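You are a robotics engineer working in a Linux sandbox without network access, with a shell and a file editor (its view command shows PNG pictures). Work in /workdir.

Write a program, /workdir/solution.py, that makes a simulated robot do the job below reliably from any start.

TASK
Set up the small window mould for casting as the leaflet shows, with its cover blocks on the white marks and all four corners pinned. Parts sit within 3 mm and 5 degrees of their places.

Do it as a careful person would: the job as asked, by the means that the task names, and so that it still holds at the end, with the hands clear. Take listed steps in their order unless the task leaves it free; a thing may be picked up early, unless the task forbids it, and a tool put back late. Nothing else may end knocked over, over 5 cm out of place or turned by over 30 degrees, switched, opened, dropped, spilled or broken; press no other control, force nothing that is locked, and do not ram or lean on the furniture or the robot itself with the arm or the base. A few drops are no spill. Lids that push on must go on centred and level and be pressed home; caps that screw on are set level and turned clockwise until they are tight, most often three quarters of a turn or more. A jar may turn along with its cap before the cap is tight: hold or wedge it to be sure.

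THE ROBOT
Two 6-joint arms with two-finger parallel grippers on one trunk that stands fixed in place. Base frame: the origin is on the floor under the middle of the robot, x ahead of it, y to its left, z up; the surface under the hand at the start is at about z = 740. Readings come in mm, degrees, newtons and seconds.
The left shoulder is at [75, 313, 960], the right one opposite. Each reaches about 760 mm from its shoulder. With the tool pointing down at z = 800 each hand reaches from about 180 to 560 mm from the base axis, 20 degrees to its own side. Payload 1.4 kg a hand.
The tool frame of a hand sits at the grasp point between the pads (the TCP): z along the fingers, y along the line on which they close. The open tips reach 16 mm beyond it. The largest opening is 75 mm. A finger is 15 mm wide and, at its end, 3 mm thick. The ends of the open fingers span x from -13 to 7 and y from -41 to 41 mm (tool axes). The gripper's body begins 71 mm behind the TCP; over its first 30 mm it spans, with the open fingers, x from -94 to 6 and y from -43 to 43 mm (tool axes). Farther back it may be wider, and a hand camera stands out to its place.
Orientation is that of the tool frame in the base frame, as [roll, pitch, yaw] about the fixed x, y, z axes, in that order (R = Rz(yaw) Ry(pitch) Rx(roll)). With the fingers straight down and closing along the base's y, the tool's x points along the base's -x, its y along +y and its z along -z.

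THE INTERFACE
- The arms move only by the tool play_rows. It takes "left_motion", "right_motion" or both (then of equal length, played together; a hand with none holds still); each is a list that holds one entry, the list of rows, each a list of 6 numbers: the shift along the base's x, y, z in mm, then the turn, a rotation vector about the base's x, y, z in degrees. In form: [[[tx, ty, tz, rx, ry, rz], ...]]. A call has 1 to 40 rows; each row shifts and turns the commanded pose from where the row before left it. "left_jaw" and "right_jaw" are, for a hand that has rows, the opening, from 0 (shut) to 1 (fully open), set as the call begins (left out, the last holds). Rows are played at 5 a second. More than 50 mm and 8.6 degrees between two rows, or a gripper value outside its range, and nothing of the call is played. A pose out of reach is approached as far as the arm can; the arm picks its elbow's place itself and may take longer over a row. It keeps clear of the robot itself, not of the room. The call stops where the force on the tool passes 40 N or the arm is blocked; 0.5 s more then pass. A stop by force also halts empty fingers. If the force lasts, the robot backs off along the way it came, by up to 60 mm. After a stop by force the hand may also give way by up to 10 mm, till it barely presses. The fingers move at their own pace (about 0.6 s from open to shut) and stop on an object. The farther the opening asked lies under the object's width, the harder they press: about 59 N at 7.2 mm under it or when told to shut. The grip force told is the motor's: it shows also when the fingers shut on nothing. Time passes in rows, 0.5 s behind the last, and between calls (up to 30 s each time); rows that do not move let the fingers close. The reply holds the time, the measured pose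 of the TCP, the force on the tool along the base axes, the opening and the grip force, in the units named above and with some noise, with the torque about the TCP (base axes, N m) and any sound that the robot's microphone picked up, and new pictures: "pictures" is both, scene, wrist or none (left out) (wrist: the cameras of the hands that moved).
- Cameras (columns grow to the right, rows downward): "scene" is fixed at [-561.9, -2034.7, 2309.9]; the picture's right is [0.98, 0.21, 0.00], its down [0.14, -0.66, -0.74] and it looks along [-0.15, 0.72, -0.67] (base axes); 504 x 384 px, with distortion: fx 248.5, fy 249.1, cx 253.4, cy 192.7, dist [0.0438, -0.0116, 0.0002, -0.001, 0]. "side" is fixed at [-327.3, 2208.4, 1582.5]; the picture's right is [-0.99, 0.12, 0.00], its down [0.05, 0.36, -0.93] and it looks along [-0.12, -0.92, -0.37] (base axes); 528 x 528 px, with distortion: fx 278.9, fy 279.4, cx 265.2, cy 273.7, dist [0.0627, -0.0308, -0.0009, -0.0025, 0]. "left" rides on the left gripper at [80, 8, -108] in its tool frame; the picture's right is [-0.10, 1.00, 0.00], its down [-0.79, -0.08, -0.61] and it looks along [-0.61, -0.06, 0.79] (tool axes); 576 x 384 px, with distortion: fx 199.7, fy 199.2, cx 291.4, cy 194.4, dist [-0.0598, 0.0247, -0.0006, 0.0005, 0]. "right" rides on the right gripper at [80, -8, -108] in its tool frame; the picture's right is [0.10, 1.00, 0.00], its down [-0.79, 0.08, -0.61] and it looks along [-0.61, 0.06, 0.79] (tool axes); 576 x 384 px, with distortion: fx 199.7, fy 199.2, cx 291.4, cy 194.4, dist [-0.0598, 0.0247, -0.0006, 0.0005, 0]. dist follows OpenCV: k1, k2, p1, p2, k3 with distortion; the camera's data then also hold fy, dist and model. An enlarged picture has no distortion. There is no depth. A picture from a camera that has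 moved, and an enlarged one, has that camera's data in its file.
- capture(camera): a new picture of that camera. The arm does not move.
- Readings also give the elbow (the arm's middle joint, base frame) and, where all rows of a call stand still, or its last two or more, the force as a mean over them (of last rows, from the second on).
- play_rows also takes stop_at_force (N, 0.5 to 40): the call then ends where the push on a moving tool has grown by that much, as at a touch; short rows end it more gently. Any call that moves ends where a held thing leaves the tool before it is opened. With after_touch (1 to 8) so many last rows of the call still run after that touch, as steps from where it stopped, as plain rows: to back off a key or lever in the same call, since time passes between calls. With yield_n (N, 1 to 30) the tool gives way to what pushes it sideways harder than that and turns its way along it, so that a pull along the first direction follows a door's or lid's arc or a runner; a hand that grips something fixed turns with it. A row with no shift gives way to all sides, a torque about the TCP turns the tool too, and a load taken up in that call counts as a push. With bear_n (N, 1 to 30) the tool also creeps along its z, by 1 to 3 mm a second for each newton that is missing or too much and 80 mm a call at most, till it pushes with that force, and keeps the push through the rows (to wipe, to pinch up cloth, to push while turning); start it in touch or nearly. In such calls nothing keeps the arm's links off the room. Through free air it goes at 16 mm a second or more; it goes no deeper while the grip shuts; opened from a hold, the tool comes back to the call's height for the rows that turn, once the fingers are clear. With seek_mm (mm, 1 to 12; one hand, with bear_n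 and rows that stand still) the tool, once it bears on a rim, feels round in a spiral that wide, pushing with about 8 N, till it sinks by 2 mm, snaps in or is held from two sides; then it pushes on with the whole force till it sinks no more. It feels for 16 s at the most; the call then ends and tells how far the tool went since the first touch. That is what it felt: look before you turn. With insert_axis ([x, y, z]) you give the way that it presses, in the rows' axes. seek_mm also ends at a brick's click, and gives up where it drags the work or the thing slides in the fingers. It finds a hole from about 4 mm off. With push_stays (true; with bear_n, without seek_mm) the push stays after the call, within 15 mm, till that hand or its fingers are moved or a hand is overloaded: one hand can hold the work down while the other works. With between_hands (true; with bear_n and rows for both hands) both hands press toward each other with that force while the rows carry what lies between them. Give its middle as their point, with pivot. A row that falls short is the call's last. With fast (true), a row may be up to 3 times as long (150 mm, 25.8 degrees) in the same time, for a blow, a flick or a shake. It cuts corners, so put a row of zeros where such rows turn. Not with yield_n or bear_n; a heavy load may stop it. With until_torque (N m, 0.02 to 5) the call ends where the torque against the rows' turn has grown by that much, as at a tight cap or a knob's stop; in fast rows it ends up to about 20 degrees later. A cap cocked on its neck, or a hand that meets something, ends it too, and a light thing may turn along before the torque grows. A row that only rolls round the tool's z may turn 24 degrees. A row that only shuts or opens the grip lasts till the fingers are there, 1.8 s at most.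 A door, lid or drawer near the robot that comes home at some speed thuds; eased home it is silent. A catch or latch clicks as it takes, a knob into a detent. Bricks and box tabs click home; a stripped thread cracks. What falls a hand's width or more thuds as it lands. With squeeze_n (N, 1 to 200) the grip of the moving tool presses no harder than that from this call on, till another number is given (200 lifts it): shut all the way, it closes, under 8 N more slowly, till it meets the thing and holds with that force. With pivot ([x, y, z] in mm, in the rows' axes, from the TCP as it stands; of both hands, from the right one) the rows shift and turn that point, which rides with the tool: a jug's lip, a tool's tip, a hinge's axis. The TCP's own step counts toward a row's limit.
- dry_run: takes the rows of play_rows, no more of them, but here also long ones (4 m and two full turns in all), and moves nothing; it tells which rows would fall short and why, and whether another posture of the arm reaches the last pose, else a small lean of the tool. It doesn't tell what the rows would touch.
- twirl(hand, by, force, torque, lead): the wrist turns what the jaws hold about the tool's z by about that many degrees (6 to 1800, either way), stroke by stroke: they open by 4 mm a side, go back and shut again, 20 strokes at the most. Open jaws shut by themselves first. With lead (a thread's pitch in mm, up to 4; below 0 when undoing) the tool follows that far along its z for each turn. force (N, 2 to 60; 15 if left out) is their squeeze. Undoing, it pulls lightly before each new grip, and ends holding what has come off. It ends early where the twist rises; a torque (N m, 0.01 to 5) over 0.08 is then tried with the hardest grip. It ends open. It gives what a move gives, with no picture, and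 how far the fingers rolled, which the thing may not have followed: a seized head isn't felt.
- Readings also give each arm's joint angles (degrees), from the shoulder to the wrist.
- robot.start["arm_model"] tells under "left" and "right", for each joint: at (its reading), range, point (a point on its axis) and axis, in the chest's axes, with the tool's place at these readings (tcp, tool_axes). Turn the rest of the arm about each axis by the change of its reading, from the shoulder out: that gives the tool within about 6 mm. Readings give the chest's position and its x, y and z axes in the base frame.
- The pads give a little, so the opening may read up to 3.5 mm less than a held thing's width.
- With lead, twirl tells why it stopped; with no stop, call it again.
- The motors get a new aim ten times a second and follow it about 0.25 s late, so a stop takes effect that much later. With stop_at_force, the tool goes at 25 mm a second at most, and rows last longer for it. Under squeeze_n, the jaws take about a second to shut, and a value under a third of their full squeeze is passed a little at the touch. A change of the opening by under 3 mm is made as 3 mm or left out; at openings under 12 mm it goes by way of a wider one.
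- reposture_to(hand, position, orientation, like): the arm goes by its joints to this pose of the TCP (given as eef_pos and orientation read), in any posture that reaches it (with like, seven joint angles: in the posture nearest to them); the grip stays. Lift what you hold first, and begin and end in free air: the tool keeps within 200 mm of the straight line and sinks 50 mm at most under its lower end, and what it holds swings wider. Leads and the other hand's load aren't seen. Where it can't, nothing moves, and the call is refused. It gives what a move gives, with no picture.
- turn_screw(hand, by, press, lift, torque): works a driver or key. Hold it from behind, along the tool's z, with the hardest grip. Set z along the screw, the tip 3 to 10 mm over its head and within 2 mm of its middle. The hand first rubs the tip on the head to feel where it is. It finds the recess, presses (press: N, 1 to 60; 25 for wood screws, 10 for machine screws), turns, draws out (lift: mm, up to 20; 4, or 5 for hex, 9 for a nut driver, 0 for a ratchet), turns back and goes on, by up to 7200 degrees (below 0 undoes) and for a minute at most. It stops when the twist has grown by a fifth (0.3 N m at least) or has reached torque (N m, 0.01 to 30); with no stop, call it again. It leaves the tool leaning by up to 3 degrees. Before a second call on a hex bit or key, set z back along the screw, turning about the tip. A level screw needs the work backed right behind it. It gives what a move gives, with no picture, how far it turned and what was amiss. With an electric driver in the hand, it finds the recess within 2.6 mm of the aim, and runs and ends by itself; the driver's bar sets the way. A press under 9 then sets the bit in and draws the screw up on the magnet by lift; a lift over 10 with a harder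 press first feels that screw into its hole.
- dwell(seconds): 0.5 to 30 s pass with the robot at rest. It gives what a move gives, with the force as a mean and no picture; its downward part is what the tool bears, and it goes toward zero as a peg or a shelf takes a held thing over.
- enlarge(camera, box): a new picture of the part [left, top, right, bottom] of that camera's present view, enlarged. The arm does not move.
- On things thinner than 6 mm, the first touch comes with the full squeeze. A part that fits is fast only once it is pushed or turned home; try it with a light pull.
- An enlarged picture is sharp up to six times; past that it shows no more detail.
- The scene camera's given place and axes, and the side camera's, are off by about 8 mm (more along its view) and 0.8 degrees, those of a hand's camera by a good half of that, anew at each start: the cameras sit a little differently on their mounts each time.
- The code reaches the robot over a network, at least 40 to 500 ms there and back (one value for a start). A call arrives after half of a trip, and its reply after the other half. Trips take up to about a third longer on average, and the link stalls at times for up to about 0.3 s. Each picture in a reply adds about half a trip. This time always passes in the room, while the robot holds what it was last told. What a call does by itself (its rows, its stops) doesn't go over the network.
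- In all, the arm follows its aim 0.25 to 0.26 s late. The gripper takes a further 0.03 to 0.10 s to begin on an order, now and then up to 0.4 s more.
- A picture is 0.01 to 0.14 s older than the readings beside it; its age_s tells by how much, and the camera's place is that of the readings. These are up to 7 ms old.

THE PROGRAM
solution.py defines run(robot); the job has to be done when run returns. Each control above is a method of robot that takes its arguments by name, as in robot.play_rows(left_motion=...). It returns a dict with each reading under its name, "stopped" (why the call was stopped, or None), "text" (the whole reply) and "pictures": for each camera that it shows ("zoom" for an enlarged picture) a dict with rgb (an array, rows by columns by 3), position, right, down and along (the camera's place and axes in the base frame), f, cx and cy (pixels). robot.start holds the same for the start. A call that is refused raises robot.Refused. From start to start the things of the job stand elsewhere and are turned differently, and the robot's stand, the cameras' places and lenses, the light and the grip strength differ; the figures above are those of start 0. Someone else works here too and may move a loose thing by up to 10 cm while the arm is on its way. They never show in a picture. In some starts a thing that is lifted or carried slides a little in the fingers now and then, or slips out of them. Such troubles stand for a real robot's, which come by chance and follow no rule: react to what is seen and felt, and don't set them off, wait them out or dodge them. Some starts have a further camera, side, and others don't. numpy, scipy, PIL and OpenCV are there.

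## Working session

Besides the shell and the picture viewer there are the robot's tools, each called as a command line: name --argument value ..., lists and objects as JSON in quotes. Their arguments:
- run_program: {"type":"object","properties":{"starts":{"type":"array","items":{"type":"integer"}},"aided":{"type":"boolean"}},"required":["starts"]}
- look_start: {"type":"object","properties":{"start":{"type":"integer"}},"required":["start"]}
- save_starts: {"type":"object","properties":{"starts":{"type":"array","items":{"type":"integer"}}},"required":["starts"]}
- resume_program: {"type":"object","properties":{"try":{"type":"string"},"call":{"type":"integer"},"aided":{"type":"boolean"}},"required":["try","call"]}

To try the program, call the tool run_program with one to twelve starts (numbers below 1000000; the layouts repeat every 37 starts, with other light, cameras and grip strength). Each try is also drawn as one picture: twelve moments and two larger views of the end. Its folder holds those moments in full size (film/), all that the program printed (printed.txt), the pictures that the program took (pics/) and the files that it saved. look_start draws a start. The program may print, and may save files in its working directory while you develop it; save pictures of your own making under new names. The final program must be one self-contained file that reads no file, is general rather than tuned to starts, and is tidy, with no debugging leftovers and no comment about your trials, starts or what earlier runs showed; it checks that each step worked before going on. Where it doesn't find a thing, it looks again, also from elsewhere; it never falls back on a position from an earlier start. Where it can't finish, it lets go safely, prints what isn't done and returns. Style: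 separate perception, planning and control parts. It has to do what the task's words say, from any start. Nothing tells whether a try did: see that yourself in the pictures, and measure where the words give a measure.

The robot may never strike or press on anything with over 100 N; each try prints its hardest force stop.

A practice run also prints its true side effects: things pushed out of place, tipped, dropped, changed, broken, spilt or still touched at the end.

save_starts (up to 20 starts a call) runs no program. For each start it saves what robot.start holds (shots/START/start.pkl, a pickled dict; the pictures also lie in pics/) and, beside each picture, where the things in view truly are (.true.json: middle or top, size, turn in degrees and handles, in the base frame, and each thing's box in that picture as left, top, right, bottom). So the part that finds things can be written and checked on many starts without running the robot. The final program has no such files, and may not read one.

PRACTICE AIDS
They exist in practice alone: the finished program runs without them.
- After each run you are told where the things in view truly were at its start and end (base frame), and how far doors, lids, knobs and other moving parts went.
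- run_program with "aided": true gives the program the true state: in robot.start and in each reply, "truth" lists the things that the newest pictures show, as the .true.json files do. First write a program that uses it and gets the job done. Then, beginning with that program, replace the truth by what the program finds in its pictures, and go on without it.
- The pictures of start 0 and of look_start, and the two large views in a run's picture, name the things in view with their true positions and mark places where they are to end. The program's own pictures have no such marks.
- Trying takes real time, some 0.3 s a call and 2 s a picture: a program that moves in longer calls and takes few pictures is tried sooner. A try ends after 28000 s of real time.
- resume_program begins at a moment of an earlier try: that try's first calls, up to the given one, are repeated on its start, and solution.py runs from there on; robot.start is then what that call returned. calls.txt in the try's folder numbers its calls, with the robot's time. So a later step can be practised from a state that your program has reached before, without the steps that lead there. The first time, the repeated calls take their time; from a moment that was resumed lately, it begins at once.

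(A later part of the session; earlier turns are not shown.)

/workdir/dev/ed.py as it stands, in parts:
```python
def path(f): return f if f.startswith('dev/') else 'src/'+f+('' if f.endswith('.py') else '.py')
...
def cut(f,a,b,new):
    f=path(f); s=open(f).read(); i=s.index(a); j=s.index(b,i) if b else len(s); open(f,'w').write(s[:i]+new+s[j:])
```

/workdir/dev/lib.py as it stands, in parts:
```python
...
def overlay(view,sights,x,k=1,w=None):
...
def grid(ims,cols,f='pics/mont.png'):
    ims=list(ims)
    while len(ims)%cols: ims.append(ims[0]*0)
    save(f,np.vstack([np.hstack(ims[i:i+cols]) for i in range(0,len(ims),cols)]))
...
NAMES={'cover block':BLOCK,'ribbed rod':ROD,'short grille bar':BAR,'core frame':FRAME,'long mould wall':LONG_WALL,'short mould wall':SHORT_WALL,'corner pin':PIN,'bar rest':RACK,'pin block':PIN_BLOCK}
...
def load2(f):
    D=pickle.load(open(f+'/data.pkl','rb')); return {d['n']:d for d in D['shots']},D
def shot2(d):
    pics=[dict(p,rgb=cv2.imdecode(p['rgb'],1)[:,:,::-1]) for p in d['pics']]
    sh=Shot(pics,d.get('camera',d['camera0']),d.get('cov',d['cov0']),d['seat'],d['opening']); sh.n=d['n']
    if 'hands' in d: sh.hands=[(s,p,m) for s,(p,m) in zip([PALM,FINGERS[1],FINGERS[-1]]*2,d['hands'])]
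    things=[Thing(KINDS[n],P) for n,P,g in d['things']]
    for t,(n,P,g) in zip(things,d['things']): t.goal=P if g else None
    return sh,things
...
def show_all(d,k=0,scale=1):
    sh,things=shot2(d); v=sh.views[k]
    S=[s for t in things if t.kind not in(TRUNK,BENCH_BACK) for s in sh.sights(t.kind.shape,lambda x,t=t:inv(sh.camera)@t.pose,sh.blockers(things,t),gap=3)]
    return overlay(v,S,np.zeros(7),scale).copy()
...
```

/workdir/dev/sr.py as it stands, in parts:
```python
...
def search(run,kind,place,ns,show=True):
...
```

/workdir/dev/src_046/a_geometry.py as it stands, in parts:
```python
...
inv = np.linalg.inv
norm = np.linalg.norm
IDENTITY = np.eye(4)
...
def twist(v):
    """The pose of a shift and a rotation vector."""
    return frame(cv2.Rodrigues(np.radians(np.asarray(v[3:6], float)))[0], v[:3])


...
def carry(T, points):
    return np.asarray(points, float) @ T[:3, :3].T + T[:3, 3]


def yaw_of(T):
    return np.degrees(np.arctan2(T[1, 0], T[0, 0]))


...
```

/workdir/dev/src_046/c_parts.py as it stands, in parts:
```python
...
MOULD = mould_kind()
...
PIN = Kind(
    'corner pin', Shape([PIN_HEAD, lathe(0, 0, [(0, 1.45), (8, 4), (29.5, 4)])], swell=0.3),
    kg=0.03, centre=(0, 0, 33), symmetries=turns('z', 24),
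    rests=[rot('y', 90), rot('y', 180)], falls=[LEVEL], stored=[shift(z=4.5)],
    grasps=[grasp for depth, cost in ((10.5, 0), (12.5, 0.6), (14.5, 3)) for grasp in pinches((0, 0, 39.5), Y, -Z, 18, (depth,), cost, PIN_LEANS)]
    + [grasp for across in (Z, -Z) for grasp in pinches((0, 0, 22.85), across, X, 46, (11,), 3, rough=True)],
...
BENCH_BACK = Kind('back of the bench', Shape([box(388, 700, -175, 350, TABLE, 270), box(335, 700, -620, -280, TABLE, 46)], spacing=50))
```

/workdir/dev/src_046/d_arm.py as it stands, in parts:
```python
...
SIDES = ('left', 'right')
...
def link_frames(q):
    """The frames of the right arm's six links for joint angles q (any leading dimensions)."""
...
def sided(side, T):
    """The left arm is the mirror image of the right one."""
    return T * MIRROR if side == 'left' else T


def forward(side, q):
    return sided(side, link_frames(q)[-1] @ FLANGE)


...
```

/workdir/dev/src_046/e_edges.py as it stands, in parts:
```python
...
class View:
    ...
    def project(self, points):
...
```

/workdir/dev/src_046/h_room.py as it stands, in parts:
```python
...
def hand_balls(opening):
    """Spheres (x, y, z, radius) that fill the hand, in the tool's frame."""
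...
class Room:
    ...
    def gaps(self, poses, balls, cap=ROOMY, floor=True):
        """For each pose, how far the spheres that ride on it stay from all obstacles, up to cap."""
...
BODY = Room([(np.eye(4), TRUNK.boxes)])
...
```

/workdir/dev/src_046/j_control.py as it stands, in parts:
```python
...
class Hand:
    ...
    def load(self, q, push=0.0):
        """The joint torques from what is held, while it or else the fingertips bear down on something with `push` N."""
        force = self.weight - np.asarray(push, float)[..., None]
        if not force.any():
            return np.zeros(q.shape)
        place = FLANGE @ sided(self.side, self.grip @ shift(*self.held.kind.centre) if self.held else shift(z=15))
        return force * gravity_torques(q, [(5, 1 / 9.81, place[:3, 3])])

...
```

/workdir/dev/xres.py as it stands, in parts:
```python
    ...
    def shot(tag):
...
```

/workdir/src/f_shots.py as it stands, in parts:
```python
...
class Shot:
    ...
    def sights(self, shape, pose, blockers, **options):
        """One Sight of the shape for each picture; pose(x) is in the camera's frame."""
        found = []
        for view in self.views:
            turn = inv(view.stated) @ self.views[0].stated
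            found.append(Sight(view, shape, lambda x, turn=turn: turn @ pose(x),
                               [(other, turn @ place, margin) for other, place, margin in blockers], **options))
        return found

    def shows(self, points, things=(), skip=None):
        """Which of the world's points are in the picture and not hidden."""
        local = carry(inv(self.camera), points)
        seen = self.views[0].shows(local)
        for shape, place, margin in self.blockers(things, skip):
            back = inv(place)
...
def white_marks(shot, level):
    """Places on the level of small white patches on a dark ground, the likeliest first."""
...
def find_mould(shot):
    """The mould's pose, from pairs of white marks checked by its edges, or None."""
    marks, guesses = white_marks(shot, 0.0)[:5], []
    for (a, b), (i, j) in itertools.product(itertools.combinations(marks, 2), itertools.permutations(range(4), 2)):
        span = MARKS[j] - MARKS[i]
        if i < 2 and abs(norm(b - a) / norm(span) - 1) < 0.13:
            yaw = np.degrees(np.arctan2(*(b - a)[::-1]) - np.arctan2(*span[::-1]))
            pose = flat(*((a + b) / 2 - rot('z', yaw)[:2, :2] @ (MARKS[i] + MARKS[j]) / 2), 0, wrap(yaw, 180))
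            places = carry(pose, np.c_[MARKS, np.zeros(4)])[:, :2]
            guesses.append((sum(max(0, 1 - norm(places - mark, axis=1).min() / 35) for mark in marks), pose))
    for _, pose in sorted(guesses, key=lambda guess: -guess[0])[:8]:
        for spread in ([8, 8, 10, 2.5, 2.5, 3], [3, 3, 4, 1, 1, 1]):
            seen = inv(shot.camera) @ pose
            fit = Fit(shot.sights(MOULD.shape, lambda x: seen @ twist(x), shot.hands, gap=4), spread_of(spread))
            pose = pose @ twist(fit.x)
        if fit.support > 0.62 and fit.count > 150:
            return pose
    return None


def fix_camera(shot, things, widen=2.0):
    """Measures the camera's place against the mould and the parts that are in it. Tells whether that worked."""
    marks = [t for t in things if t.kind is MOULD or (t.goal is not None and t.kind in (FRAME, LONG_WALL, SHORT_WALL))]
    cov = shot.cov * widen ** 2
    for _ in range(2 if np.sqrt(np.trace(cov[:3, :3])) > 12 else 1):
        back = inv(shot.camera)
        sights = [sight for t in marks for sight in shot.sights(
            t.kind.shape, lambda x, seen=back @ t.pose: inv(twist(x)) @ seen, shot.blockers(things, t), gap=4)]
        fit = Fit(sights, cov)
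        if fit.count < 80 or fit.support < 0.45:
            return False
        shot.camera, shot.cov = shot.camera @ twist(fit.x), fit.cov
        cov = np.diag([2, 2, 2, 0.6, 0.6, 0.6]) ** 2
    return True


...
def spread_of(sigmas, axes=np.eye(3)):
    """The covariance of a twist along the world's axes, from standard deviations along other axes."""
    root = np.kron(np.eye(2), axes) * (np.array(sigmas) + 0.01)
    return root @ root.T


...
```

```bash
cd /workdir && export OMP_NUM_THREADS=1 && cat src/d_arm.py
```

```text
# ============================================================================ the arm's model

LINKS = (((60, -300, 960), 2), ((20, 0, 0), 1), ((0, 0, 264), 1), ((-60, 0, 245), 1), ((0, 0, 74), 0), ((0, 0, 0), 1))
FLANGE = frame(rot('x', -90), (44, 166.3, 0))
LIMITS = np.array([(-145, 170), (-85, 115), (25, 172), (-86, 86), (4, 176), (-116, 116)], float)
LINK_MASSES = ((1, 1.47, (0, 0, 132)), (2, 1.0, (-55, 0, 122)), (3, 0.47, (-20, 0, 55)), (4, 0.4, (0, 0, 0)),
               (5, 0.9, (4, 76, 0)))
MIRROR = np.outer([1, -1, 1, 1], [1, -1, 1, 1])
SIDES = ('left', 'right')
UPPER_ARM, FOREARM, CRANK = 264.0, np.hypot(60, 245), np.degrees(np.arctan2(60, 245))
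PARKED = np.array([-55, 5, 105, 70, 90, 0.0])


def link_frames(q):
    """The frames of the right arm's six links for joint angles q (any leading dimensions)."""
    cos, sin = np.cos(np.radians(q)), np.sin(np.radians(q))
    T, frames = np.eye(4), []
    for j, (place, axis) in enumerate(LINKS):
        A = np.empty(q.shape[:-1] + (4, 4))
        A[...] = frame(p=place)
        a, b = (axis + 1) % 3, (axis + 2) % 3
        A[..., a, a], A[..., b, b], A[..., b, a], A[..., a, b] = cos[..., j], cos[..., j], sin[..., j], -sin[..., j]
        T = T @ A
        frames.append(T)
    return frames


def sided(side, T):
    """The left arm is the mirror image of the right one."""
    return T * MIRROR if side == 'left' else T


def forward(side, q):
    return sided(side, link_frames(q)[-1] @ FLANGE)


def span_of(q):
    """The line from the shoulder to the wrist in the arm's plane, as the complex number up + i * out."""
    return UPPER_ARM * np.exp(1j * np.radians(q[..., 1])) + FOREARM * np.exp(1j * np.radians(q[..., 1] + q[..., 2] - CRANK))


def with_span(q, span):
    """The joint angles, elbow up, that give this span and leave the tool's turn as it is; NaN where the arm is too short."""
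    with np.errstate(invalid='ignore'):
        bend = np.arccos((np.abs(span) ** 2 - UPPER_ARM ** 2 - FOREARM ** 2) / (2 * UPPER_ARM * FOREARM))
        q2, q3 = np.angle(span / (UPPER_ARM + FOREARM * np.exp(1j * bend)), deg=True), np.degrees(bend) + CRANK
    return np.stack([q[..., 0], q2, q3, q[..., 1:4].sum(-1) - q2 - q3, q[..., 4], q[..., 5]], -1)


def backward(side, T):
    """Joint angles, elbow up, for tool poses; NaN where the arm is too short."""
    T = sided(side, T)
    wrist = T[..., :3, 3] - 44 * T[..., :3, 0] - 166.3 * T[..., :3, 2] - LINKS[0][0]
    q1 = np.arctan2(wrist[..., 1], wrist[..., 0])
    (xx, xy, xz), (zx, zy, zz) = ((np.cos(q1) * v[..., 0] + np.sin(q1) * v[..., 1],
                                   np.cos(q1) * v[..., 1] - np.sin(q1) * v[..., 0], v[..., 2])
                                  for v in (T[..., 0], T[..., 2]))
    q5 = np.arccos(np.clip(zy, -1, 1))
    pitch = np.arctan2(zx, zz) % (2 * np.pi)
    q6 = np.arctan2(np.sin(q5) * xy - np.cos(q5) * (np.sin(pitch) * xx + np.cos(pitch) * xz),
                    np.cos(pitch) * xx - np.sin(pitch) * xz)
    out = np.hypot(wrist[..., 0], wrist[..., 1]) - 20 - 74 * np.sin(pitch)
    up = wrist[..., 2] - 74 * np.cos(pitch)
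    return with_span(np.degrees(np.stack([q1, 0 * q1, 0 * q1, pitch, q5, q6], -1)), up + 1j * out)


def slack(q):
    """How many degrees the joints are from their nearest limit; very negative if out of reach."""
    return np.nan_to_num(np.minimum(q - LIMITS[:, 0], LIMITS[:, 1] - q), nan=-99).min(-1)


def gravity_torques(q, masses):
    """N m on each joint from masses given as (link, kg, place on that link)."""
    frames = link_frames(q)
    torques, moment, carried = np.zeros(q.shape), 0.0, 0.0
    for j in range(5, 0, -1):
        for _, mass, place in (entry for entry in masses if entry[0] == j):
            moment, carried = moment + mass * (frames[j][..., :2, :3] @ place + frames[j][..., :2, 3]), carried + mass
        arm, axis = moment - carried * frames[j][..., :2, 3], frames[j][..., :2, LINKS[j][1]]
        torques[..., j] = 0.00981 * (axis[..., 1] * arm[..., 0] - axis[..., 0] * arm[..., 1])
    return torques


class ArmModel:
    """Where an arm's tool and camera truly are in the mould's frame, learnt from pictures of the mould.

    The unknowns: the shoulder's place, each joint's zero, flex under torque and gain, the camera's seat.

    In the middle of the workspace the readings are right all the same, because the tool is offset to make up
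    for those errors. The joints make that offset to first order only, so a stretched arm falls short.
    """

    MEAN = np.r_[0, 0, -2.5, 0, -0.85, 0, 0, 0.8, 0, 0, 0, 0, 0, 0.03, 0.03, 0.38, 0.5, 0.3, -0.1, 0.1, 0, 0, -0.1, 0, np.zeros(6)]
    SPREAD = np.r_[30, 30, 5, 0.4, 0.5, 5, 0.3, 0.6, 1.0, 2.8, 2.2, 4.5, 0.01, 0.06, 0.1, 0.3, 0.5, 0.5,
                   0.15, 0.35, 0.25, 0.35, 0.3, 0.12, 3.5, 3.5, 5.5, 0.35, 0.4, 0.45]
    PLAY = np.array([0.08, 0.05, 0.05, 0.1, 0.15, 0.15])
    MID_ANGLES, MID_TORQUES = np.array([0, 40, 80, 50, 90, 0]), np.array([0, 9, 6, 0.3, 0, 0])
    MIDDLE = backward('right', frame(np.diag([-1.0, 1, -1]), (440, -300, 880)))
    DAMPING = 1.2

    def __init__(self, side, camera_seat):
        self.side, self.nominal_seat = side, camera_seat
        self.shoulder = sided(side, frame(p=LINKS[0][0]))
        self.robot_place = np.eye(4)
        self.x, self.cov = self.MEAN.copy(), np.diag(self.SPREAD ** 2)
        self.sightings, self.offset = [], np.zeros(3)

    def _stand(self, place):
        return self.robot_place @ self.shoulder @ twist(place) @ inv(self.shoulder)

    def _strains(self, q, load):
        """What each joint's zero, flex and gain are multiplied by."""
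        torques = gravity_torques(q, LINK_MASSES) + load - self.MID_TORQUES
        return np.stack([np.ones(q.shape), torques, (q - self.MID_ANGLES) / 50], -2)

    def _bend(self, q, load):
        return (self._strains(q, load) * self.x[6:24].reshape(3, 6)).sum(-2)

    def _stretch(self, q):
        """The span, the room u that it has to grow, and the number K for which the arm falls short by K / u."""
        span, bearing = span_of(q), np.radians(q[..., 0])
        level = self.offset[0] * np.cos(bearing) + self.offset[1] * np.sin(bearing)
        along = (span.real * self.offset[2] + span.imag * level) / np.abs(span)
        return span, UPPER_ARM + FOREARM + self.DAMPING - np.abs(span), np.maximum(along * (along + 2 * self.DAMPING), 0) / 4

    def _true_joints(self, q, load):
        q = q + self._bend(q, load)
        span, room, K = self._stretch(q)
        return with_span(q, span * (1 - K / room / np.abs(span)))

    def _bent_joints(self, T):
        """The readings for tool pose T, with the joints' own errors still in them."""
        q = backward(self.side, inv(self.stand) @ T)
        span, room, K = self._stretch(q)
        with np.errstate(invalid='ignore'):
            return with_span(q, span * (1 + (room - np.sqrt(room ** 2 - 4 * K)) / 2 / np.abs(span)))

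    @property
    def stand(self):
        """The robot's base frame in the mould's frame."""
        return self._stand(self.x[:6])

    @property
    def shoulder_place(self):
        return carry(self.stand, self.shoulder[:3, 3])

    @property
    def seat(self):
        """The camera's pose in the tool's frame."""
        return self.nominal_seat @ twist(self.x[24:])

    def anchor(self):
        """A point in the middle of the workspace, where the readings err the least: as read, and in the world."""
        return forward(self.side, self.MIDDLE)[:3, 3], self.tool(self.MIDDLE)[:3, 3]

    def tool(self, q, load=0.0):
        return self.stand @ forward(self.side, self._true_joints(q, load))

    def camera(self, q, load=0.0):
        return self.tool(q, load) @ self.seat

    def joints(self, T, load=0.0):
        """The joint readings at which the tool truly has pose T."""
        bent = self._bent_joints(T)
        return bent - self._bend(bent - self._bend(bent, load), load)

    def rough_joints(self, T):
        return self._bent_joints(T) - self.x[6:12]

    def slack(self, q):
        """How many degrees the joints are from a limit, or the elbow from where stretching it gains no more reach."""
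        straightest = CRANK + 7.1 * np.sqrt(np.maximum(np.sqrt(self._stretch(q)[2]) - self.DAMPING, 0))
        return np.fmin(slack(q), q[..., 2] - straightest)

    def _slopes(self, q, load):
        """How the camera moves, as a twist in its own frame, with each of the unknowns."""
        steps, stand, seat = 0.01 * np.eye(6), self.stand, self.seat
        bent = (q + self._bend(q, load))[..., None, :]
        arm = forward(self.side, bent)
        moves = inv(stand @ arm @ seat) @ np.concatenate([
            np.array([self._stand(self.x[:6] + d) for d in steps]) @ arm @ seat,
            stand @ forward(self.side, bent + steps) @ seat,
            stand @ arm @ np.array([self.nominal_seat @ twist(self.x[24:] + d) for d in steps])], -3)
        J = untwist(moves.reshape(-1, 4, 4)).reshape(q.shape[:-1] + (18, 6)).swapaxes(-1, -2) / 0.01
        by_joints = J[..., None, 6:12] * self._strains(q, load)[..., None, :, :]
        return np.concatenate([J[..., :6], by_joints.reshape(q.shape[:-1] + (6, 18)), J[..., 12:]], -1)

    def _play(self, q, slopes):
        """The covariance of what the model leaves unexplained."""
        J, outward = slopes[:, 6:12] * self.PLAY, unit(slopes[:, 7:10] @ (1, -2, 1))
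        _, room, K = self._stretch(q)
        J = np.c_[J, outward * (5 + 0.15 * K) / room]
        return J @ J.T + np.diag([0.2, 0.2, 0.2, 0.04, 0.04, 0.04]) ** 2

    def camera_spread(self, q):
        """Covariance of the camera's pose, as a twist in its own frame."""
        J = self._slopes(q, 0.0)
        return J @ self.cov @ J.T + self._play(q, J)

    def learn(self, q, load, camera, cov):
        """Takes in a camera pose that was measured against the mould."""
        root = inv(np.linalg.cholesky(cov + self._play(q, self._slopes(q, load))))
        self.sightings.append((q, load + np.zeros(6), camera, root))
        self.refit()

    def refit(self):
        qs, loads, cameras, roots = (np.array(column) for column in zip(*self.sightings))
        for _ in range(4 if len(qs) < 6 else 2):
            miss = (roots @ untwist(inv(self.camera(qs, loads)) @ cameras)[..., None])[..., 0]
            weight = np.ones(len(qs)) if len(qs) < 6 else 1 / np.sqrt(1 + np.minimum((miss ** 2).sum(1), 400) / 20)
            J = (weight[:, None, None] * (roots @ self._slopes(qs, loads))).reshape(-1, len(self.x))
            self.cov = inv(J.T @ J + np.diag(self.SPREAD ** -2))
            pull = (self.MEAN - self.x) / self.SPREAD ** 2
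            self.x = self.x + self.cov @ (J.T @ (weight[:, None] * miss).ravel() + pull)
            erring = self.MIDDLE + self._bend(self.MIDDLE, 0.0) * (0, 0, 1, 1, 1, 1)
            self.offset = (forward('right', self.MIDDLE) - forward('right', erring))[:3, 3]
```

```bash
cd /workdir && export OMP_NUM_THREADS=1 && cat > dev/q2.py <<'E'
import sys,re; sys.path.insert(0,'dev')
from lib import *
for run,ns in (('048_start55',(490,491,492)),('048_start63',(452,453,508,509))):
    D=pickle.load(open(f'runs/{run}/data.pkl','rb'))
    for c in D['calls']:
        if c['n'] in ns:
            for nm in ('q','aim'):
                q=c[nm]; T=forward(c['side'],q); B=hand_balls(c['opening']); g=[BODY.gaps(T[None],b[None],60)[0] for b in B]
                L=link_frames(q); P=[sided(c['side'],l)[:3,3] for l in L]
                print(c['n'],nm,q.round(1),'tcp',T[:3,3].round(),'gap',round(min(g),1),B[np.argmin(g)].round(),'elbow',P[2].round(),'w4',P[3].round(),'w5',P[4].round(),[round(float(BODY.gaps(IDENTITY,np.r_[p,0][None],150)[0])) for p in P[2:5]])
E
python dev/q2.py; grep -h SHORTROW runs/0[34]*/log.txt | grep body | grep -v 'row 1:' | sed -E 's/.*(short by [0-9.]+ mm).*\[\((.*)\)\]/\1 \2/' | cut -c1-150 | head -20
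```

```text
short by 9.0 mm 'right', [215.7, 131.6, 785.6], [69.6, 46.4, 0.0, 83.6, 41.0, 102.2, 67.2]
short by 5.0 mm 'left', [239.0, -230.1, 771.8], [62.6, 61.5, 0.0, 66.3, 29.5, 73.9, 68.0]
short by 9.0 mm 'left', [317.7, -16.4, 809.6], [55.4, 27.1, 0.0, 113.8, 16.3, 112.1, 47.3]
short by 4.0 mm 'left', [315.0, -17.0, 813.9], [56.0, 26.1, 0.0, 114.3, 16.4, 112.7, 47.4]Traceback (most recent call last):
  File "/workdir/dev/q2.py", line 10, in <module>
    print(c['n'],nm,q.round(1),'tcp',T[:3,3].round(),'gap',round(min(g),1),B[np.argmin(g)].round(),'elbow',P[2].round(),'w4',P[3].round(),'w5',P[4].round(),[round(float(BODY.gaps(IDENTITY,np.r_[p,0][None],150)[0])) for p in P[2:5]])
                                                                                                                                                                         ~~~~~~~~~^^^^^^^^^^^^^^^^^^^^^^^^^^^^^^^
  File "/workdir/src/h_room.py", line 45, in gaps
    centres = (poses[:, :3, :3] @ balls[:, :3].T + poses[:, :3, 3:]).transpose(1, 0, 2).reshape(3, -1).astype(np.float32)
               ~~~~~^^^^^^^^^^^
IndexError: too many indices for array: array is 2-dimensional, but 3 were indexed
```

```bash
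cd /workdir && export OMP_NUM_THREADS=1 && sed -i 's/BODY.gaps(IDENTITY,/BODY.gaps(np.eye(4)[None],/' dev/q2.py && python dev/q2.py
```

```text
490 q [61.8 57.9 68.3 30.8 73.5 67.5] tcp [ 243. -224.  793.] gap 28.1 [  89.   16. -124.   17.] elbow [ 175.   85. 1100.] w4 [ 285. -120. 1004.] w5 [ 299. -146.  936.] [150, 150, 150]
490 aim [61.8 58.1 68.3 30.5 73.5 67.5] tcp [ 243. -224.  792.] gap 26.9 [  89.   16. -124.   17.] elbow [ 175.   85. 1100.] w4 [ 285. -120. 1002.] w5 [ 299. -146.  934.] [150, 150, 150]
491 q [62.6 61.5 66.3 29.5 73.9 68. ] tcp [ 239. -230.  772.] gap 7.7 [  89.   16. -124.   17.] elbow [ 176.   76. 1086.] w4 [ 282. -128.  983.] w5 [ 295. -153.  915.] [150, 150, 147]
491 aim [62.6 63.1 63.8 29.7 73.8 68.3] tcp [ 242. -237.  770.] gap 5.1 [  89.   16. -124.   17.] elbow [ 177.   73. 1080.] w4 [ 284. -133.  981.] w5 [ 297. -159.  913.] [150, 150, 148]
492 q [62.6 61.6 66.1 29.6 73.9 68. ] tcp [ 239. -231.  771.] gap 7.2 [  89.   16. -124.   17.] elbow [ 176.   76. 1085.] w4 [ 282. -129.  983.] w5 [ 295. -154.  915.] [150, 150, 147]
492 aim [62.5 58.8 65.5 33.  73.9 68. ] tcp [ 239. -230.  797.] gap 32.7 [  89.   16. -124.   17.] elbow [ 173.   82. 1097.] w4 [ 282. -128. 1008.] w5 [ 295. -153.  940.] [150, 150, 150]
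452 q [ 55.4  26.8 113.7  16.3 112.3  47.1] tcp [319. -17. 812.] gap 5.3 [  89.  -16. -124.   17.] elbow [ 139.  185. 1196.] w4 [ 254.   19. 1044.] w5 [270.  -5. 976.] [150, 150, 150]
452 aim [ 55.4  25.8 112.9  14.9 113.2  47.2] tcp [329. -26. 825.] gap 15.4 [  89.  -16. -124.   17.] elbow [ 137.  189. 1198.] w4 [ 254.   19. 1053.] w5 [273.  -8. 987.] [150, 150, 150]
453 q [ 55.4  27.1 113.9  16.3 112.1  47.3] tcp [318. -16. 810.] gap 3.7 [  89.  -16. -124.   17.] elbow [ 140.  185. 1195.] w4 [ 254.   19. 1043.] w5 [270.  -5. 974.] [150, 150, 150]
453 aim [ 55.4  27.7 114.1  17.6 111.9  47.1] tcp [312.  -9. 803.] gap -1.4 [  89.  -16. -124.   17.] elbow [ 141.  183. 1194.] w4 [ 254.   19. 1038.] w5 [269.  -2. 969.] [150, 150, 150]
508 q [ 55.6  25.7 114.3  16.4 112.8  47. ] tcp [318. -16. 817.] gap 6.6 [  89.  -16. -124.   17.] elbow [ 136.  189. 1198.] w4 [ 251.   21. 1049.] w5 [268.  -3. 981.] [150, 150, 150]
508 aim [ 55.6  24.9 113.3  15.5 113.7  47. ] tcp [327. -24. 829.] gap 16.0 [  89.    0. -124.   17.] elbow [ 134.  192. 1200.] w4 [ 251.   20. 1057.] w5 [270.  -7. 991.] [150, 150, 150]
509 q [ 56.   26.2 114.3  16.5 112.7  47.5] tcp [315. -17. 814.] gap 3.1 [  89.  -16. -124.   17.] elbow [ 136.  187. 1197.] w4 [ 249.   19. 1046.] w5 [265.  -5. 978.] [150, 150, 150]
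509 aim [ 55.6  26.7 114.6  18.2 112.3  46.9] tcp [311.  -7. 807.] gap -0.7 [  89.  -16. -124.   17.] elbow [ 138.  186. 1196.] w4 [ 251.   21. 1042.] w5 [266.  -1. 973.] [150, 150, 150]
```

```bash
cd /workdir && export OMP_NUM_THREADS=1 && cat > dev/q2.py <<'E'
import sys; sys.path.insert(0,'dev')
from lib import *
S,D=load2('runs/048_start59'); ims=[]
print(D['things'][0][1][:3].round(1))
for n,d in list(S.items())[:6]:
    sh,things=shot2(d); p=find_mould(sh); print(n,d.get('fixed'),len(white_marks(sh,0)),p is not None and (p[:3,3].round(),round(yaw_of(p))))
    if p is not None and n==min(S):
        seen=inv(sh.camera)@p; ims.append(overlay(sh.views[0],sh.sights(MOULD.shape,lambda x:seen,sh.hands),np.zeros(7)))
    else: ims.append(show_all(d))
grid([cv2.resize(i,(480,320),interpolation=cv2.INTER_AREA) for i in ims[:3]],3)
E
python dev/q2.py
```

```text
[[   1.    -0.     0.  -149.2]
 [   0.     1.     0.    20.6]
 [   0.     0.     1.  -745. ]]
7 None 9 (array([-251.,  -75.,   -9.]), -2)
9 False 4 (array([184., -17.,  -3.]), 0)
11 False 5 False
13 False 2 False
15 False 4 (array([185., -17.,  -4.]), 0)
17 False 3 (array([190., -11.,  -9.]), 0)
```

View /workdir/pics/mont.png

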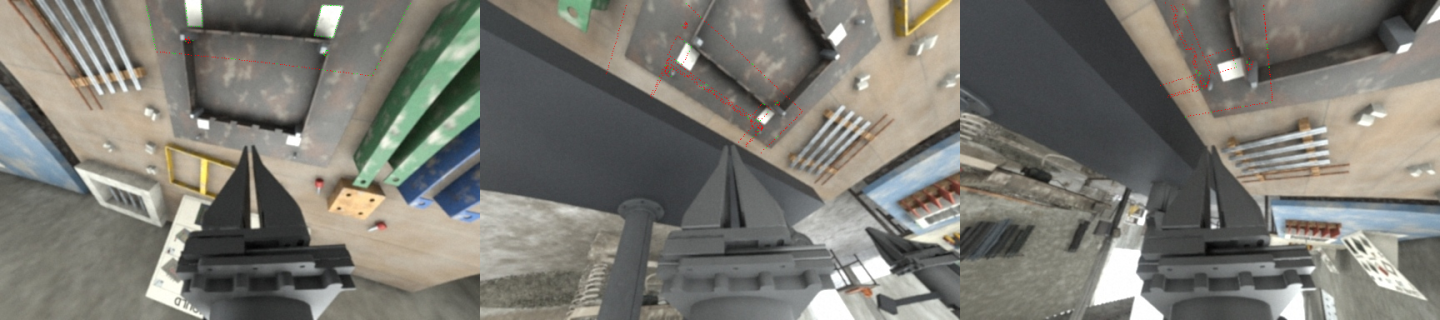

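```bash
cd /workdir && export OMP_NUM_THREADS=1 && cat > dev/ee.py <<'E'
from ed import *
cut('f_shots.py',"    for _, pose in sorted(guesses, key=lambda guess: -guess[0])[:8]:","def fix_camera","""    found = []
    for _, pose in sorted(guesses, key=lambda guess: -guess[0])[:8]:
        if shot.views[0].shows(carry(inv(shot.camera), pose[:3, 3])):
            for spread in ([8, 8, 10, 2.5, 2.5, 3], [3, 3, 4, 1, 1, 1]):
                seen = inv(shot.camera) @ pose
                fit = Fit(shot.sights(MOULD.shape, lambda x: seen @ twist(x), shot.hands, gap=4), spread_of(spread))
                pose = pose @ twist(fit.x)
            found += [(fit.score, pose)] * int(fit.support > 0.62 and fit.count > 300)
    return max(found, key=lambda entry: entry[0], default=(0, None))[1]


""")
E
python dev/ee.py; sed -n '/^def find_mould/,/^def fix_camera/p' src/f_shots.py | tail -16; cat > dev/q2.py <<'E'
import sys; sys.path.insert(0,'dev')
from lib import *
F0=Fit; log=[]
class Fit(F0):
    def __init__(s,*a,**k): F0.__init__(s,*a,**k); log.append((s.count,round(s.support,2)))
for r in sorted(glob.glob('runs/048_start*')+glob.glob('runs/046_start*')):
    S,D=load2(r); out=[]
    for side in SIDES:
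        L=[d for d in S.values() if d['side']==side and 'fixed' not in d]
        for d in L[:1]:
            log.clear(); sh,_=shot2(d); p=find_mould(sh); out.append((side[0],len(L),p is not None and p[:2,3].round().tolist(),[(a,float(b)) for a,b in sorted(set(log[1::2]),key=lambda x:-x[0]*x[1])[:2]]))
    print(r[5:],out)
E
python dev/q2.py
```

```text
            yaw = np.degrees(np.arctan2(*(b - a)[::-1]) - np.arctan2(*span[::-1]))
            pose = flat(*((a + b) / 2 - rot('z', yaw)[:2, :2] @ (MARKS[i] + MARKS[j]) / 2), 0, wrap(yaw, 180))
            places = carry(pose, np.c_[MARKS, np.zeros(4)])[:, :2]
            guesses.append((sum(max(0, 1 - norm(places - mark, axis=1).min() / 35) for mark in marks), pose))
    found = []
    for _, pose in sorted(guesses, key=lambda guess: -guess[0])[:8]:
        if shot.views[0].shows(carry(inv(shot.camera), pose[:3, 3])):
            for spread in ([8, 8, 10, 2.5, 2.5, 3], [3, 3, 4, 1, 1, 1]):
                seen = inv(shot.camera) @ pose
                fit = Fit(shot.sights(MOULD.shape, lambda x: seen @ twist(x), shot.hands, gap=4), spread_of(spread))
                pose = pose @ twist(fit.x)
            found += [(fit.score, pose)] * int(fit.support > 0.62 and fit.count > 300)
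    return max(found, key=lambda entry: entry[0], default=(0, None))[1]


def fix_camera(shot, things, widen=2.0):
046_start1 [('l', 1, [24.0, -57.0], []), ('r', 1, [-22.0, -10.0], [])]
046_start15 [('l', 1, [33.0, 57.0], []), ('r', 1, [-1.0, 1.0], [])]
046_start19 [('l', 1, [33.0, 51.0], []), ('r', 1, [-3.0, -27.0], [])]
046_start20 [('l', 4, [-80.0, 84.0], []), ('r', 1, [1.0, 8.0], [])]
046_start24 [('l', 1, [-25.0, 44.0], []), ('r', 1, [5.0, -15.0], [])]
046_start25 [('l', 8, [-18.0, 49.0], [])]
046_start27 [('l', 1, [-3.0, 7.0], []), ('r', 1, [-28.0, -16.0], [])]
046_start32 [('l', 1, [47.0, -71.0], []), ('r', 1, [-24.0, 18.0], [])]
048_start25 [('l', 1, [-18.0, 49.0], []), ('r', 1, [4.0, 24.0], [])]
048_start50 [('l', 1, [-22.0, -10.0], []), ('r', 1, [-9.0, -0.0], [])]
048_start51 [('l', 1, [-77.0, -52.0], []), ('r', 1, [14.0, 9.0], [])]
048_start54 [('l', 1, [-34.0, 44.0], []), ('r', 1, [11.0, 25.0], [])]
048_start55 [('l', 2, False, []), ('r', 1, [20.0, 3.0], [])]
048_start58 [('l', 1, [-80.0, 105.0], []), ('r', 1, [17.0, 1.0], [])]
048_start59 [('l', 1, [-67.0, -80.0], [])]
048_start60 [('l', 1, [-72.0, 102.0], []), ('r', 1, [7.0, -33.0], [])]
048_start63 [('l', 1, [-70.0, -78.0], []), ('r', 2, False, [])]
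048_start65 [('l', 1, [-17.0, -78.0], []), ('r', 1, [6.0, 27.0], [])]
048_start67 [('l', 1, [-68.0, 27.0], []), ('r', 1, [6.0, 18.0], [])]
048_start68 [('l', 1, [-70.0, 39.0], []), ('r', 1, [3.0, 8.0], [])]
```

```bash
cd /workdir && export OMP_NUM_THREADS=1 && cat > dev/q2.py <<'E'
import sys; sys.path.insert(0,'dev')
from lib import *
T={}
for s in (26,507):
  for f in glob.glob(f'shots/{s}/pics/*.true.json'):
    J=json.load(open(f)); J=J if isinstance(J,list) else J.get('things',J)
    for t in J:
        if 'pin' in t['name']: T[t['name'],tuple(np.round(t.get('centre') or t.get('middle')))]=t
for k,t in T.items(): print(k[0],np.array(k[1])-(330,0,745),t.get('yaw'),t.get('tilt'))
E
python dev/q2.py; grep -n "stock corner\|stock pin" runs/048_start63/log.txt | cut -c1-220 | head -4; cat dev/q5.py dev/sr.py
```

```text
corner pin [294. 277.   4.] -125.0 91
4:  stock pin block [((209.0), (263.0), (0.81), (0.56))] 
8:  stock corner pin [((286.0), (283.0), (0.84), (0.8)), ((234.0), (352.0), (0.83), (0.83)), ((267.0), (166.0), (0.79), (0.81))] SHORT
14:  stock corner pin [] FALLEN
19:  stock corner pin [] FALLEN
# crops of raw shots around a world point: python dev/q5.py runs/X x,y,z half n n n
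import sys; sys.path.insert(0,'dev')
from lib import *
D=pickle.load(open(sys.argv[1]+'/data.pkl','rb')); P=np.array(eval(sys.argv[2]),float); half=float(sys.argv[3]); ims=[]
for r in D['shots']:
    if str(r['n']) in sys.argv[4:] or (not sys.argv[4:]):
        p=dict(r['pics'][0]); im=cv2.imdecode(p["rgb"],1)[:,:,::-1].copy(); p["rgb"]=im; v=View(p); cam=r.get('camera',r['camera0']); L=carry(inv(cam),P)
        u=v.project(L[None])[0]; h=half*200/L[2]; s=160/h
        c=cv2.warpAffine(im,np.array([[s,0,160-s*u[0]],[0,s,160-s*u[1]]]),(320,320),flags=cv2.INTER_CUBIC); cv2.putText(c,f"{r['n']} {cam[:3,3].round()}",(3,14),0,.45,(0,0,255),1); ims.append(c)
grid(ims,int(os.environ.get('C',4)))
# offline search: python dev/sr.py RUN kind x,y n n n
import sys; sys.path.insert(0,'dev')
from lib import *
def search(run,kind,place,ns,show=True):
    S,D=load2('runs/'+run); shots=[]; wood={}
    for d in D['shots'][:45]:
        if d.get('fixed'):
            sh,th=shot2(d); w=wood_tones(sh,th)
            if w is not None: wood.setdefault(d['side'],[]).append(w)
    for n in ns:
        sh,things=shot2(S[n]); sh.wood=np.median(wood[S[n]['side']],0); shots.append(sh)
    place=np.array(place,float); t0=time.time(); C=Chart(shots,things,place-150-kind.radius,place+150+kind.radius)
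    G=sorted(strewn(C,kind,things),key=lambda g:-g[0]); print(run,'guesses',[(round(float(s),2),*t.centre.round().astype(int).tolist()) for s,t in G[:7]])
    print('   found',[(*t.centre.round().astype(int).tolist(),*np.round(t.dev,2).tolist()) for t in find_things(C,kind,things,3,True)],f'{time.time()-t0:.1f}s')
    return [cv2.resize(np.dstack([l*255]*3).astype(np.uint8)[::-1,::-1],(320,320)) for (c,z),l in list(C.layers.items())[:4]]
if __name__=='__main__':
    ims=search('045_start15',BLOCK,(-8,11),(204,206,208,210))+search('045_start15',BLOCK,(-8,11),(219,221,223))+search('045_start32',PIN,(211,265),(77,79,81,83))+search('045_start32',PIN,(211,265),(121,123,125,127))
    grid(ims,4)
```

```bash
cd /workdir && export OMP_NUM_THREADS=1 && sed -n 1,22p runs/048_start63/log.txt | cut -c1-60 | tr '\n' ';'; C=4 python dev/q5.py runs/048_start63 220,263,10 110 77 79 81 83 85 87 89 91
```

```text
  stock long wall [((80.0), (451.0), (0.92), (0.56)), ((15.0;  stock short wall [((7.0), (230.0), (0.95), (0.61)), ((-21.;  stock core frame [((246.0), (14.0), (0.91), (0.57))] ;  stock pin block [((209.0), (263.0), (0.81), (0.56))] ;  stock bar rest [((-48.0), (-321.0), (0.59), (0.63))] ;  stock grille bar [((-44.0), (-264.0), (0.97), (0.89)), ((-;  stock ribbed rod [((-54.0), (-416.0), (0.85), (0.75)), ((-;  stock corner pin [((286.0), (283.0), (0.84), (0.8)), ((234;  stock cover block [((-23.0), (-520.0), (0.91), (0.78)), ((;    look 79 l fix[-0.7 -0.   0.8  0.1  0.1 -0.2];    look 81 l fix[-0.8 -2.   0.7 -0.  -0.  -0.4];    look 83 l fix[ 0.6 -0.3 -1.2  0.1  0.1 -0.2];    look 85 l free;  stock corner pin [] FALLEN;    look 88 r fix[-2.  -0.6  2.   0.   0.1  0.2];    look 90 r fix[0.8 1.7 0.1 0.  0.  0.2];    look 92 r fix[-0.4  0.5  2.1  0.3  0.2  0.2];    look 94 r fix[-0.1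 -0.1  1.8  0.   0.2 -0.1];  stock corner pin [] FALLEN;    look 97 l free;    look 99 l free;    look 101 l fix[ 0.3 -1.   0.4 -0.  -0.  -0.2];
```

View /workdir/pics/mont.png

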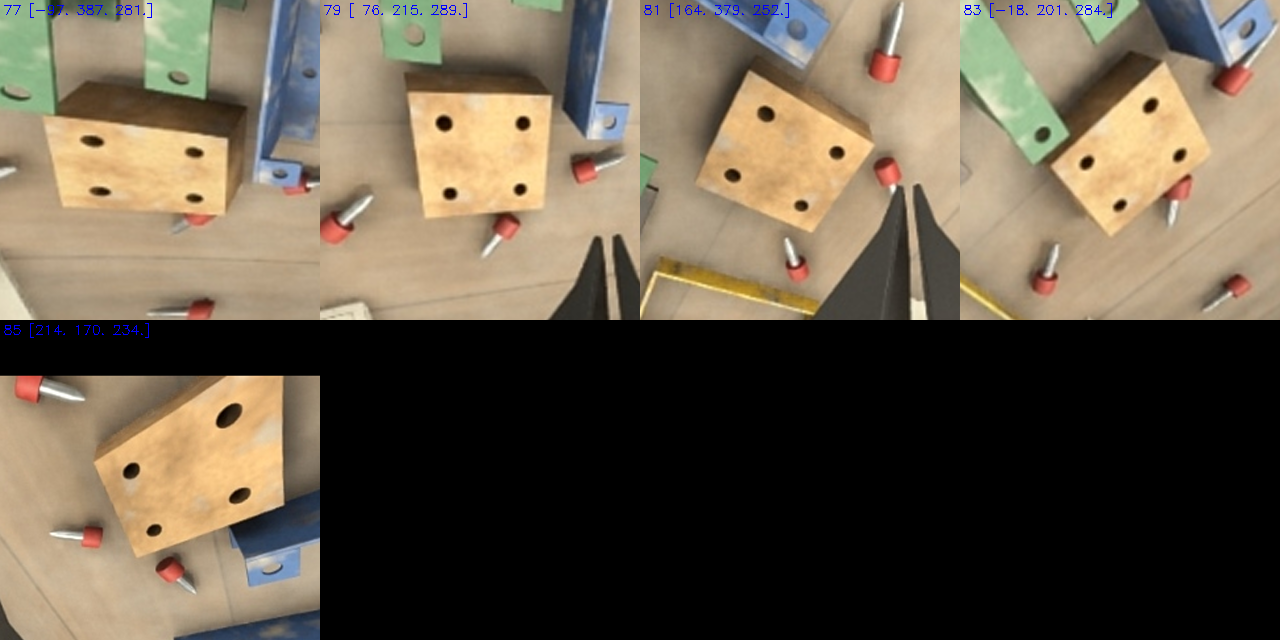

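```bash
cd /workdir && export OMP_NUM_THREADS=1 && cat > dev/q2.py <<'E'
import sys; sys.path.insert(0,'dev')
from sr import *
search('048_start63',PIN,(340,290),(79,81,83,85))
S,D=load2('runs/048_start63'); print([n for n in S if n>900])
search('048_start63',PIN,(340,290),[n for n in S if 975<n<1010])
E
python dev/q2.py;  C=4 python dev/q5.py runs/048_start63 380,290,0 110 77 79 83 101
```

```text
048_start63 guesses [(0.89, 431, 286, 4)]
   found [] 0.6s
[903, 916, 919, 925, 936, 946, 949, 954, 963, 966, 977, 980, 983, 985, 987, 989, 991, 993, 995, 997, 1000, 1002, 1004, 1006, 1008, 1010, 1012, 1014, 1017, 1019, 1021, 1023, 1025, 1027, 1029, 1031, 1034, 1036, 1038, 1040, 1042, 1044, 1046, 1048, 1051, 1053, 1055, 1057, 1059, 1061, 1063, 1065, 1068, 1070, 1072, 1074, 1076, 1078, 1080, 1082]
048_start63 guesses [(0.78, 436, 286, 4)]
   found [] 1.0s
```

View /workdir/pics/mont.png

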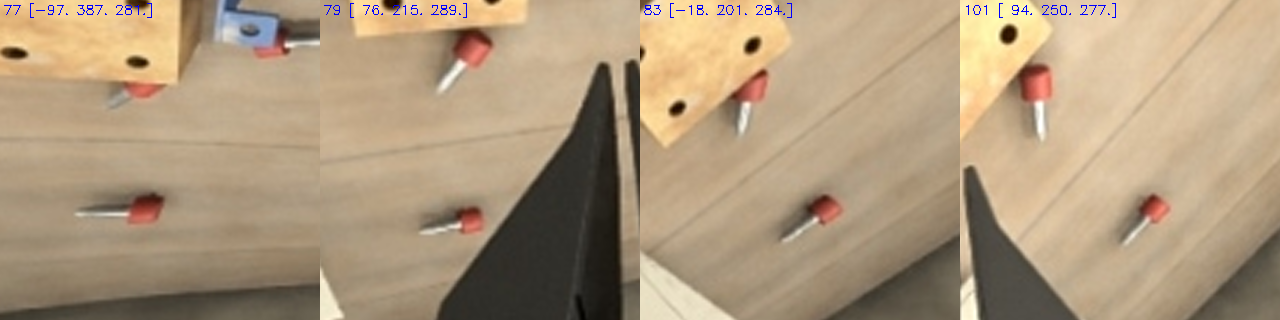

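```bash
cd /workdir && export OMP_NUM_THREADS=1 && cat > dev/q2.py <<'E'
import sys; sys.path.insert(0,'dev')
from lib import *
names=collections.Counter(); L={}
for d in glob.glob('shots/*'):
    s=int(d.split('/')[1])%37
    for f in glob.glob(d+'/pics/*.true.json'):
        J=json.load(open(f)); J=J if isinstance(J,list) else J.get('things',J)
        for t in J: L.setdefault(s,{})[t['name'],tuple(np.round(t.get('centre') or t.get('top') or [0]))]=t; names[t['name']]+=1
print(names)
for s in sorted(L):
    m=[k[1] for k in L[s] if k[0]=='mould pallet']
    o=[(k[0],(np.array(k[1])-m[0]).round().tolist()[:2],t.get('yaw'),t.get('size')) for k,t in L[s].items() if k[0] not in NAMES and k[0]!='mould pallet'] if m else ''
    if o: print(s,m[0][:2],o)
E
python dev/q2.py | cut -c1-260 | head -14; cat dev/top.py | head -20
```

```text
Counter({'short grille bar': 912, 'cover block': 884, 'ribbed rod': 456, 'long mould wall': 456, 'short mould wall': 456, 'corner pin': 256, 'core frame': 228})
from lib import *
def draw(things,extra=(),k=0.62,title=''):
    im=np.full((int(720*k),int(1250*k),3),255,np.uint8); px=lambda p:np.rint(np.c_[(625-p[:,1])*k,(500-p[:,0])*k]).astype(np.int32)
    for t,col in [(t,(150,150,150) if t.kind in(TRUNK,BENCH_BACK,MOULD) else (0,0,0)) for t in things]+list(extra):
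        for lo,hi in t.kind.boxes: cv2.polylines(im,[cv2.convexHull(px(carry(t.pose,box(*np.c_[lo,hi].ravel()))))],True,col,1)
    cv2.putText(im,title,(5,20),0,.6,(255,0,0),1); return im
if __name__=='__main__':
    ims=[]
    for r in sys.argv[1:]:
        J=load_state(r,int(sorted(glob.glob(f'runs/{r}/state*'))[0][-8:-4])); ims.append(draw(J.things,title=r))
    grid(ims,2)
```

```bash
cd /workdir && export OMP_NUM_THREADS=1 && cat > dev/q2.py <<'E'
import sys; sys.path.insert(0,'dev')
from lib import *
ims=[]
xs,ys=np.arange(680,200,-2.),np.arange(720,-720,-2.)
P=np.stack(np.broadcast_arrays(xs[:,None],ys[None],-5.),-1)
for r in sys.argv[1:]:
    S,D=load2('runs/'+r); tot=np.zeros(P.shape); W=np.zeros(P.shape[:2])+1e-9
    for d in D['shots'][:45]:
        if 'camera' not in d: continue
        sh,_=shot2(d); L=carry(inv(sh.camera),P); v=sh.views[0]; u=v.project(L).astype(np.float32)
        w=cv2.remap(sh.unmasked,u,None,cv2.INTER_LINEAR)**4*(L[...,2]>0.42*norm(L,axis=2))*(300/norm(L,axis=2))**12
        tot+=w[...,None]*cv2.remap(v.image,u,None,cv2.INTER_LINEAR); W+=w
    im=(tot/W[...,None]).astype(np.uint8).copy()
    px=lambda x,y:(int((720-y)/2),int((680-x)/2))
    for lo,hi in BENCH_BACK.boxes: cv2.rectangle(im,px(*lo[:2]),px(*hi[:2]),(255,0,0),1)
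    cv2.putText(im,r[4:]+str((-D['things'][0][1][:2,3]).round()),(5,15),0,.5,(0,0,255),1); ims.append(im)
grid(ims,2)
E
python dev/q2.py 048_start63 048_start60 046_start1 046_start15 048_start55 044_start16 048_start67 044_start5
```

```text
(no output)
```

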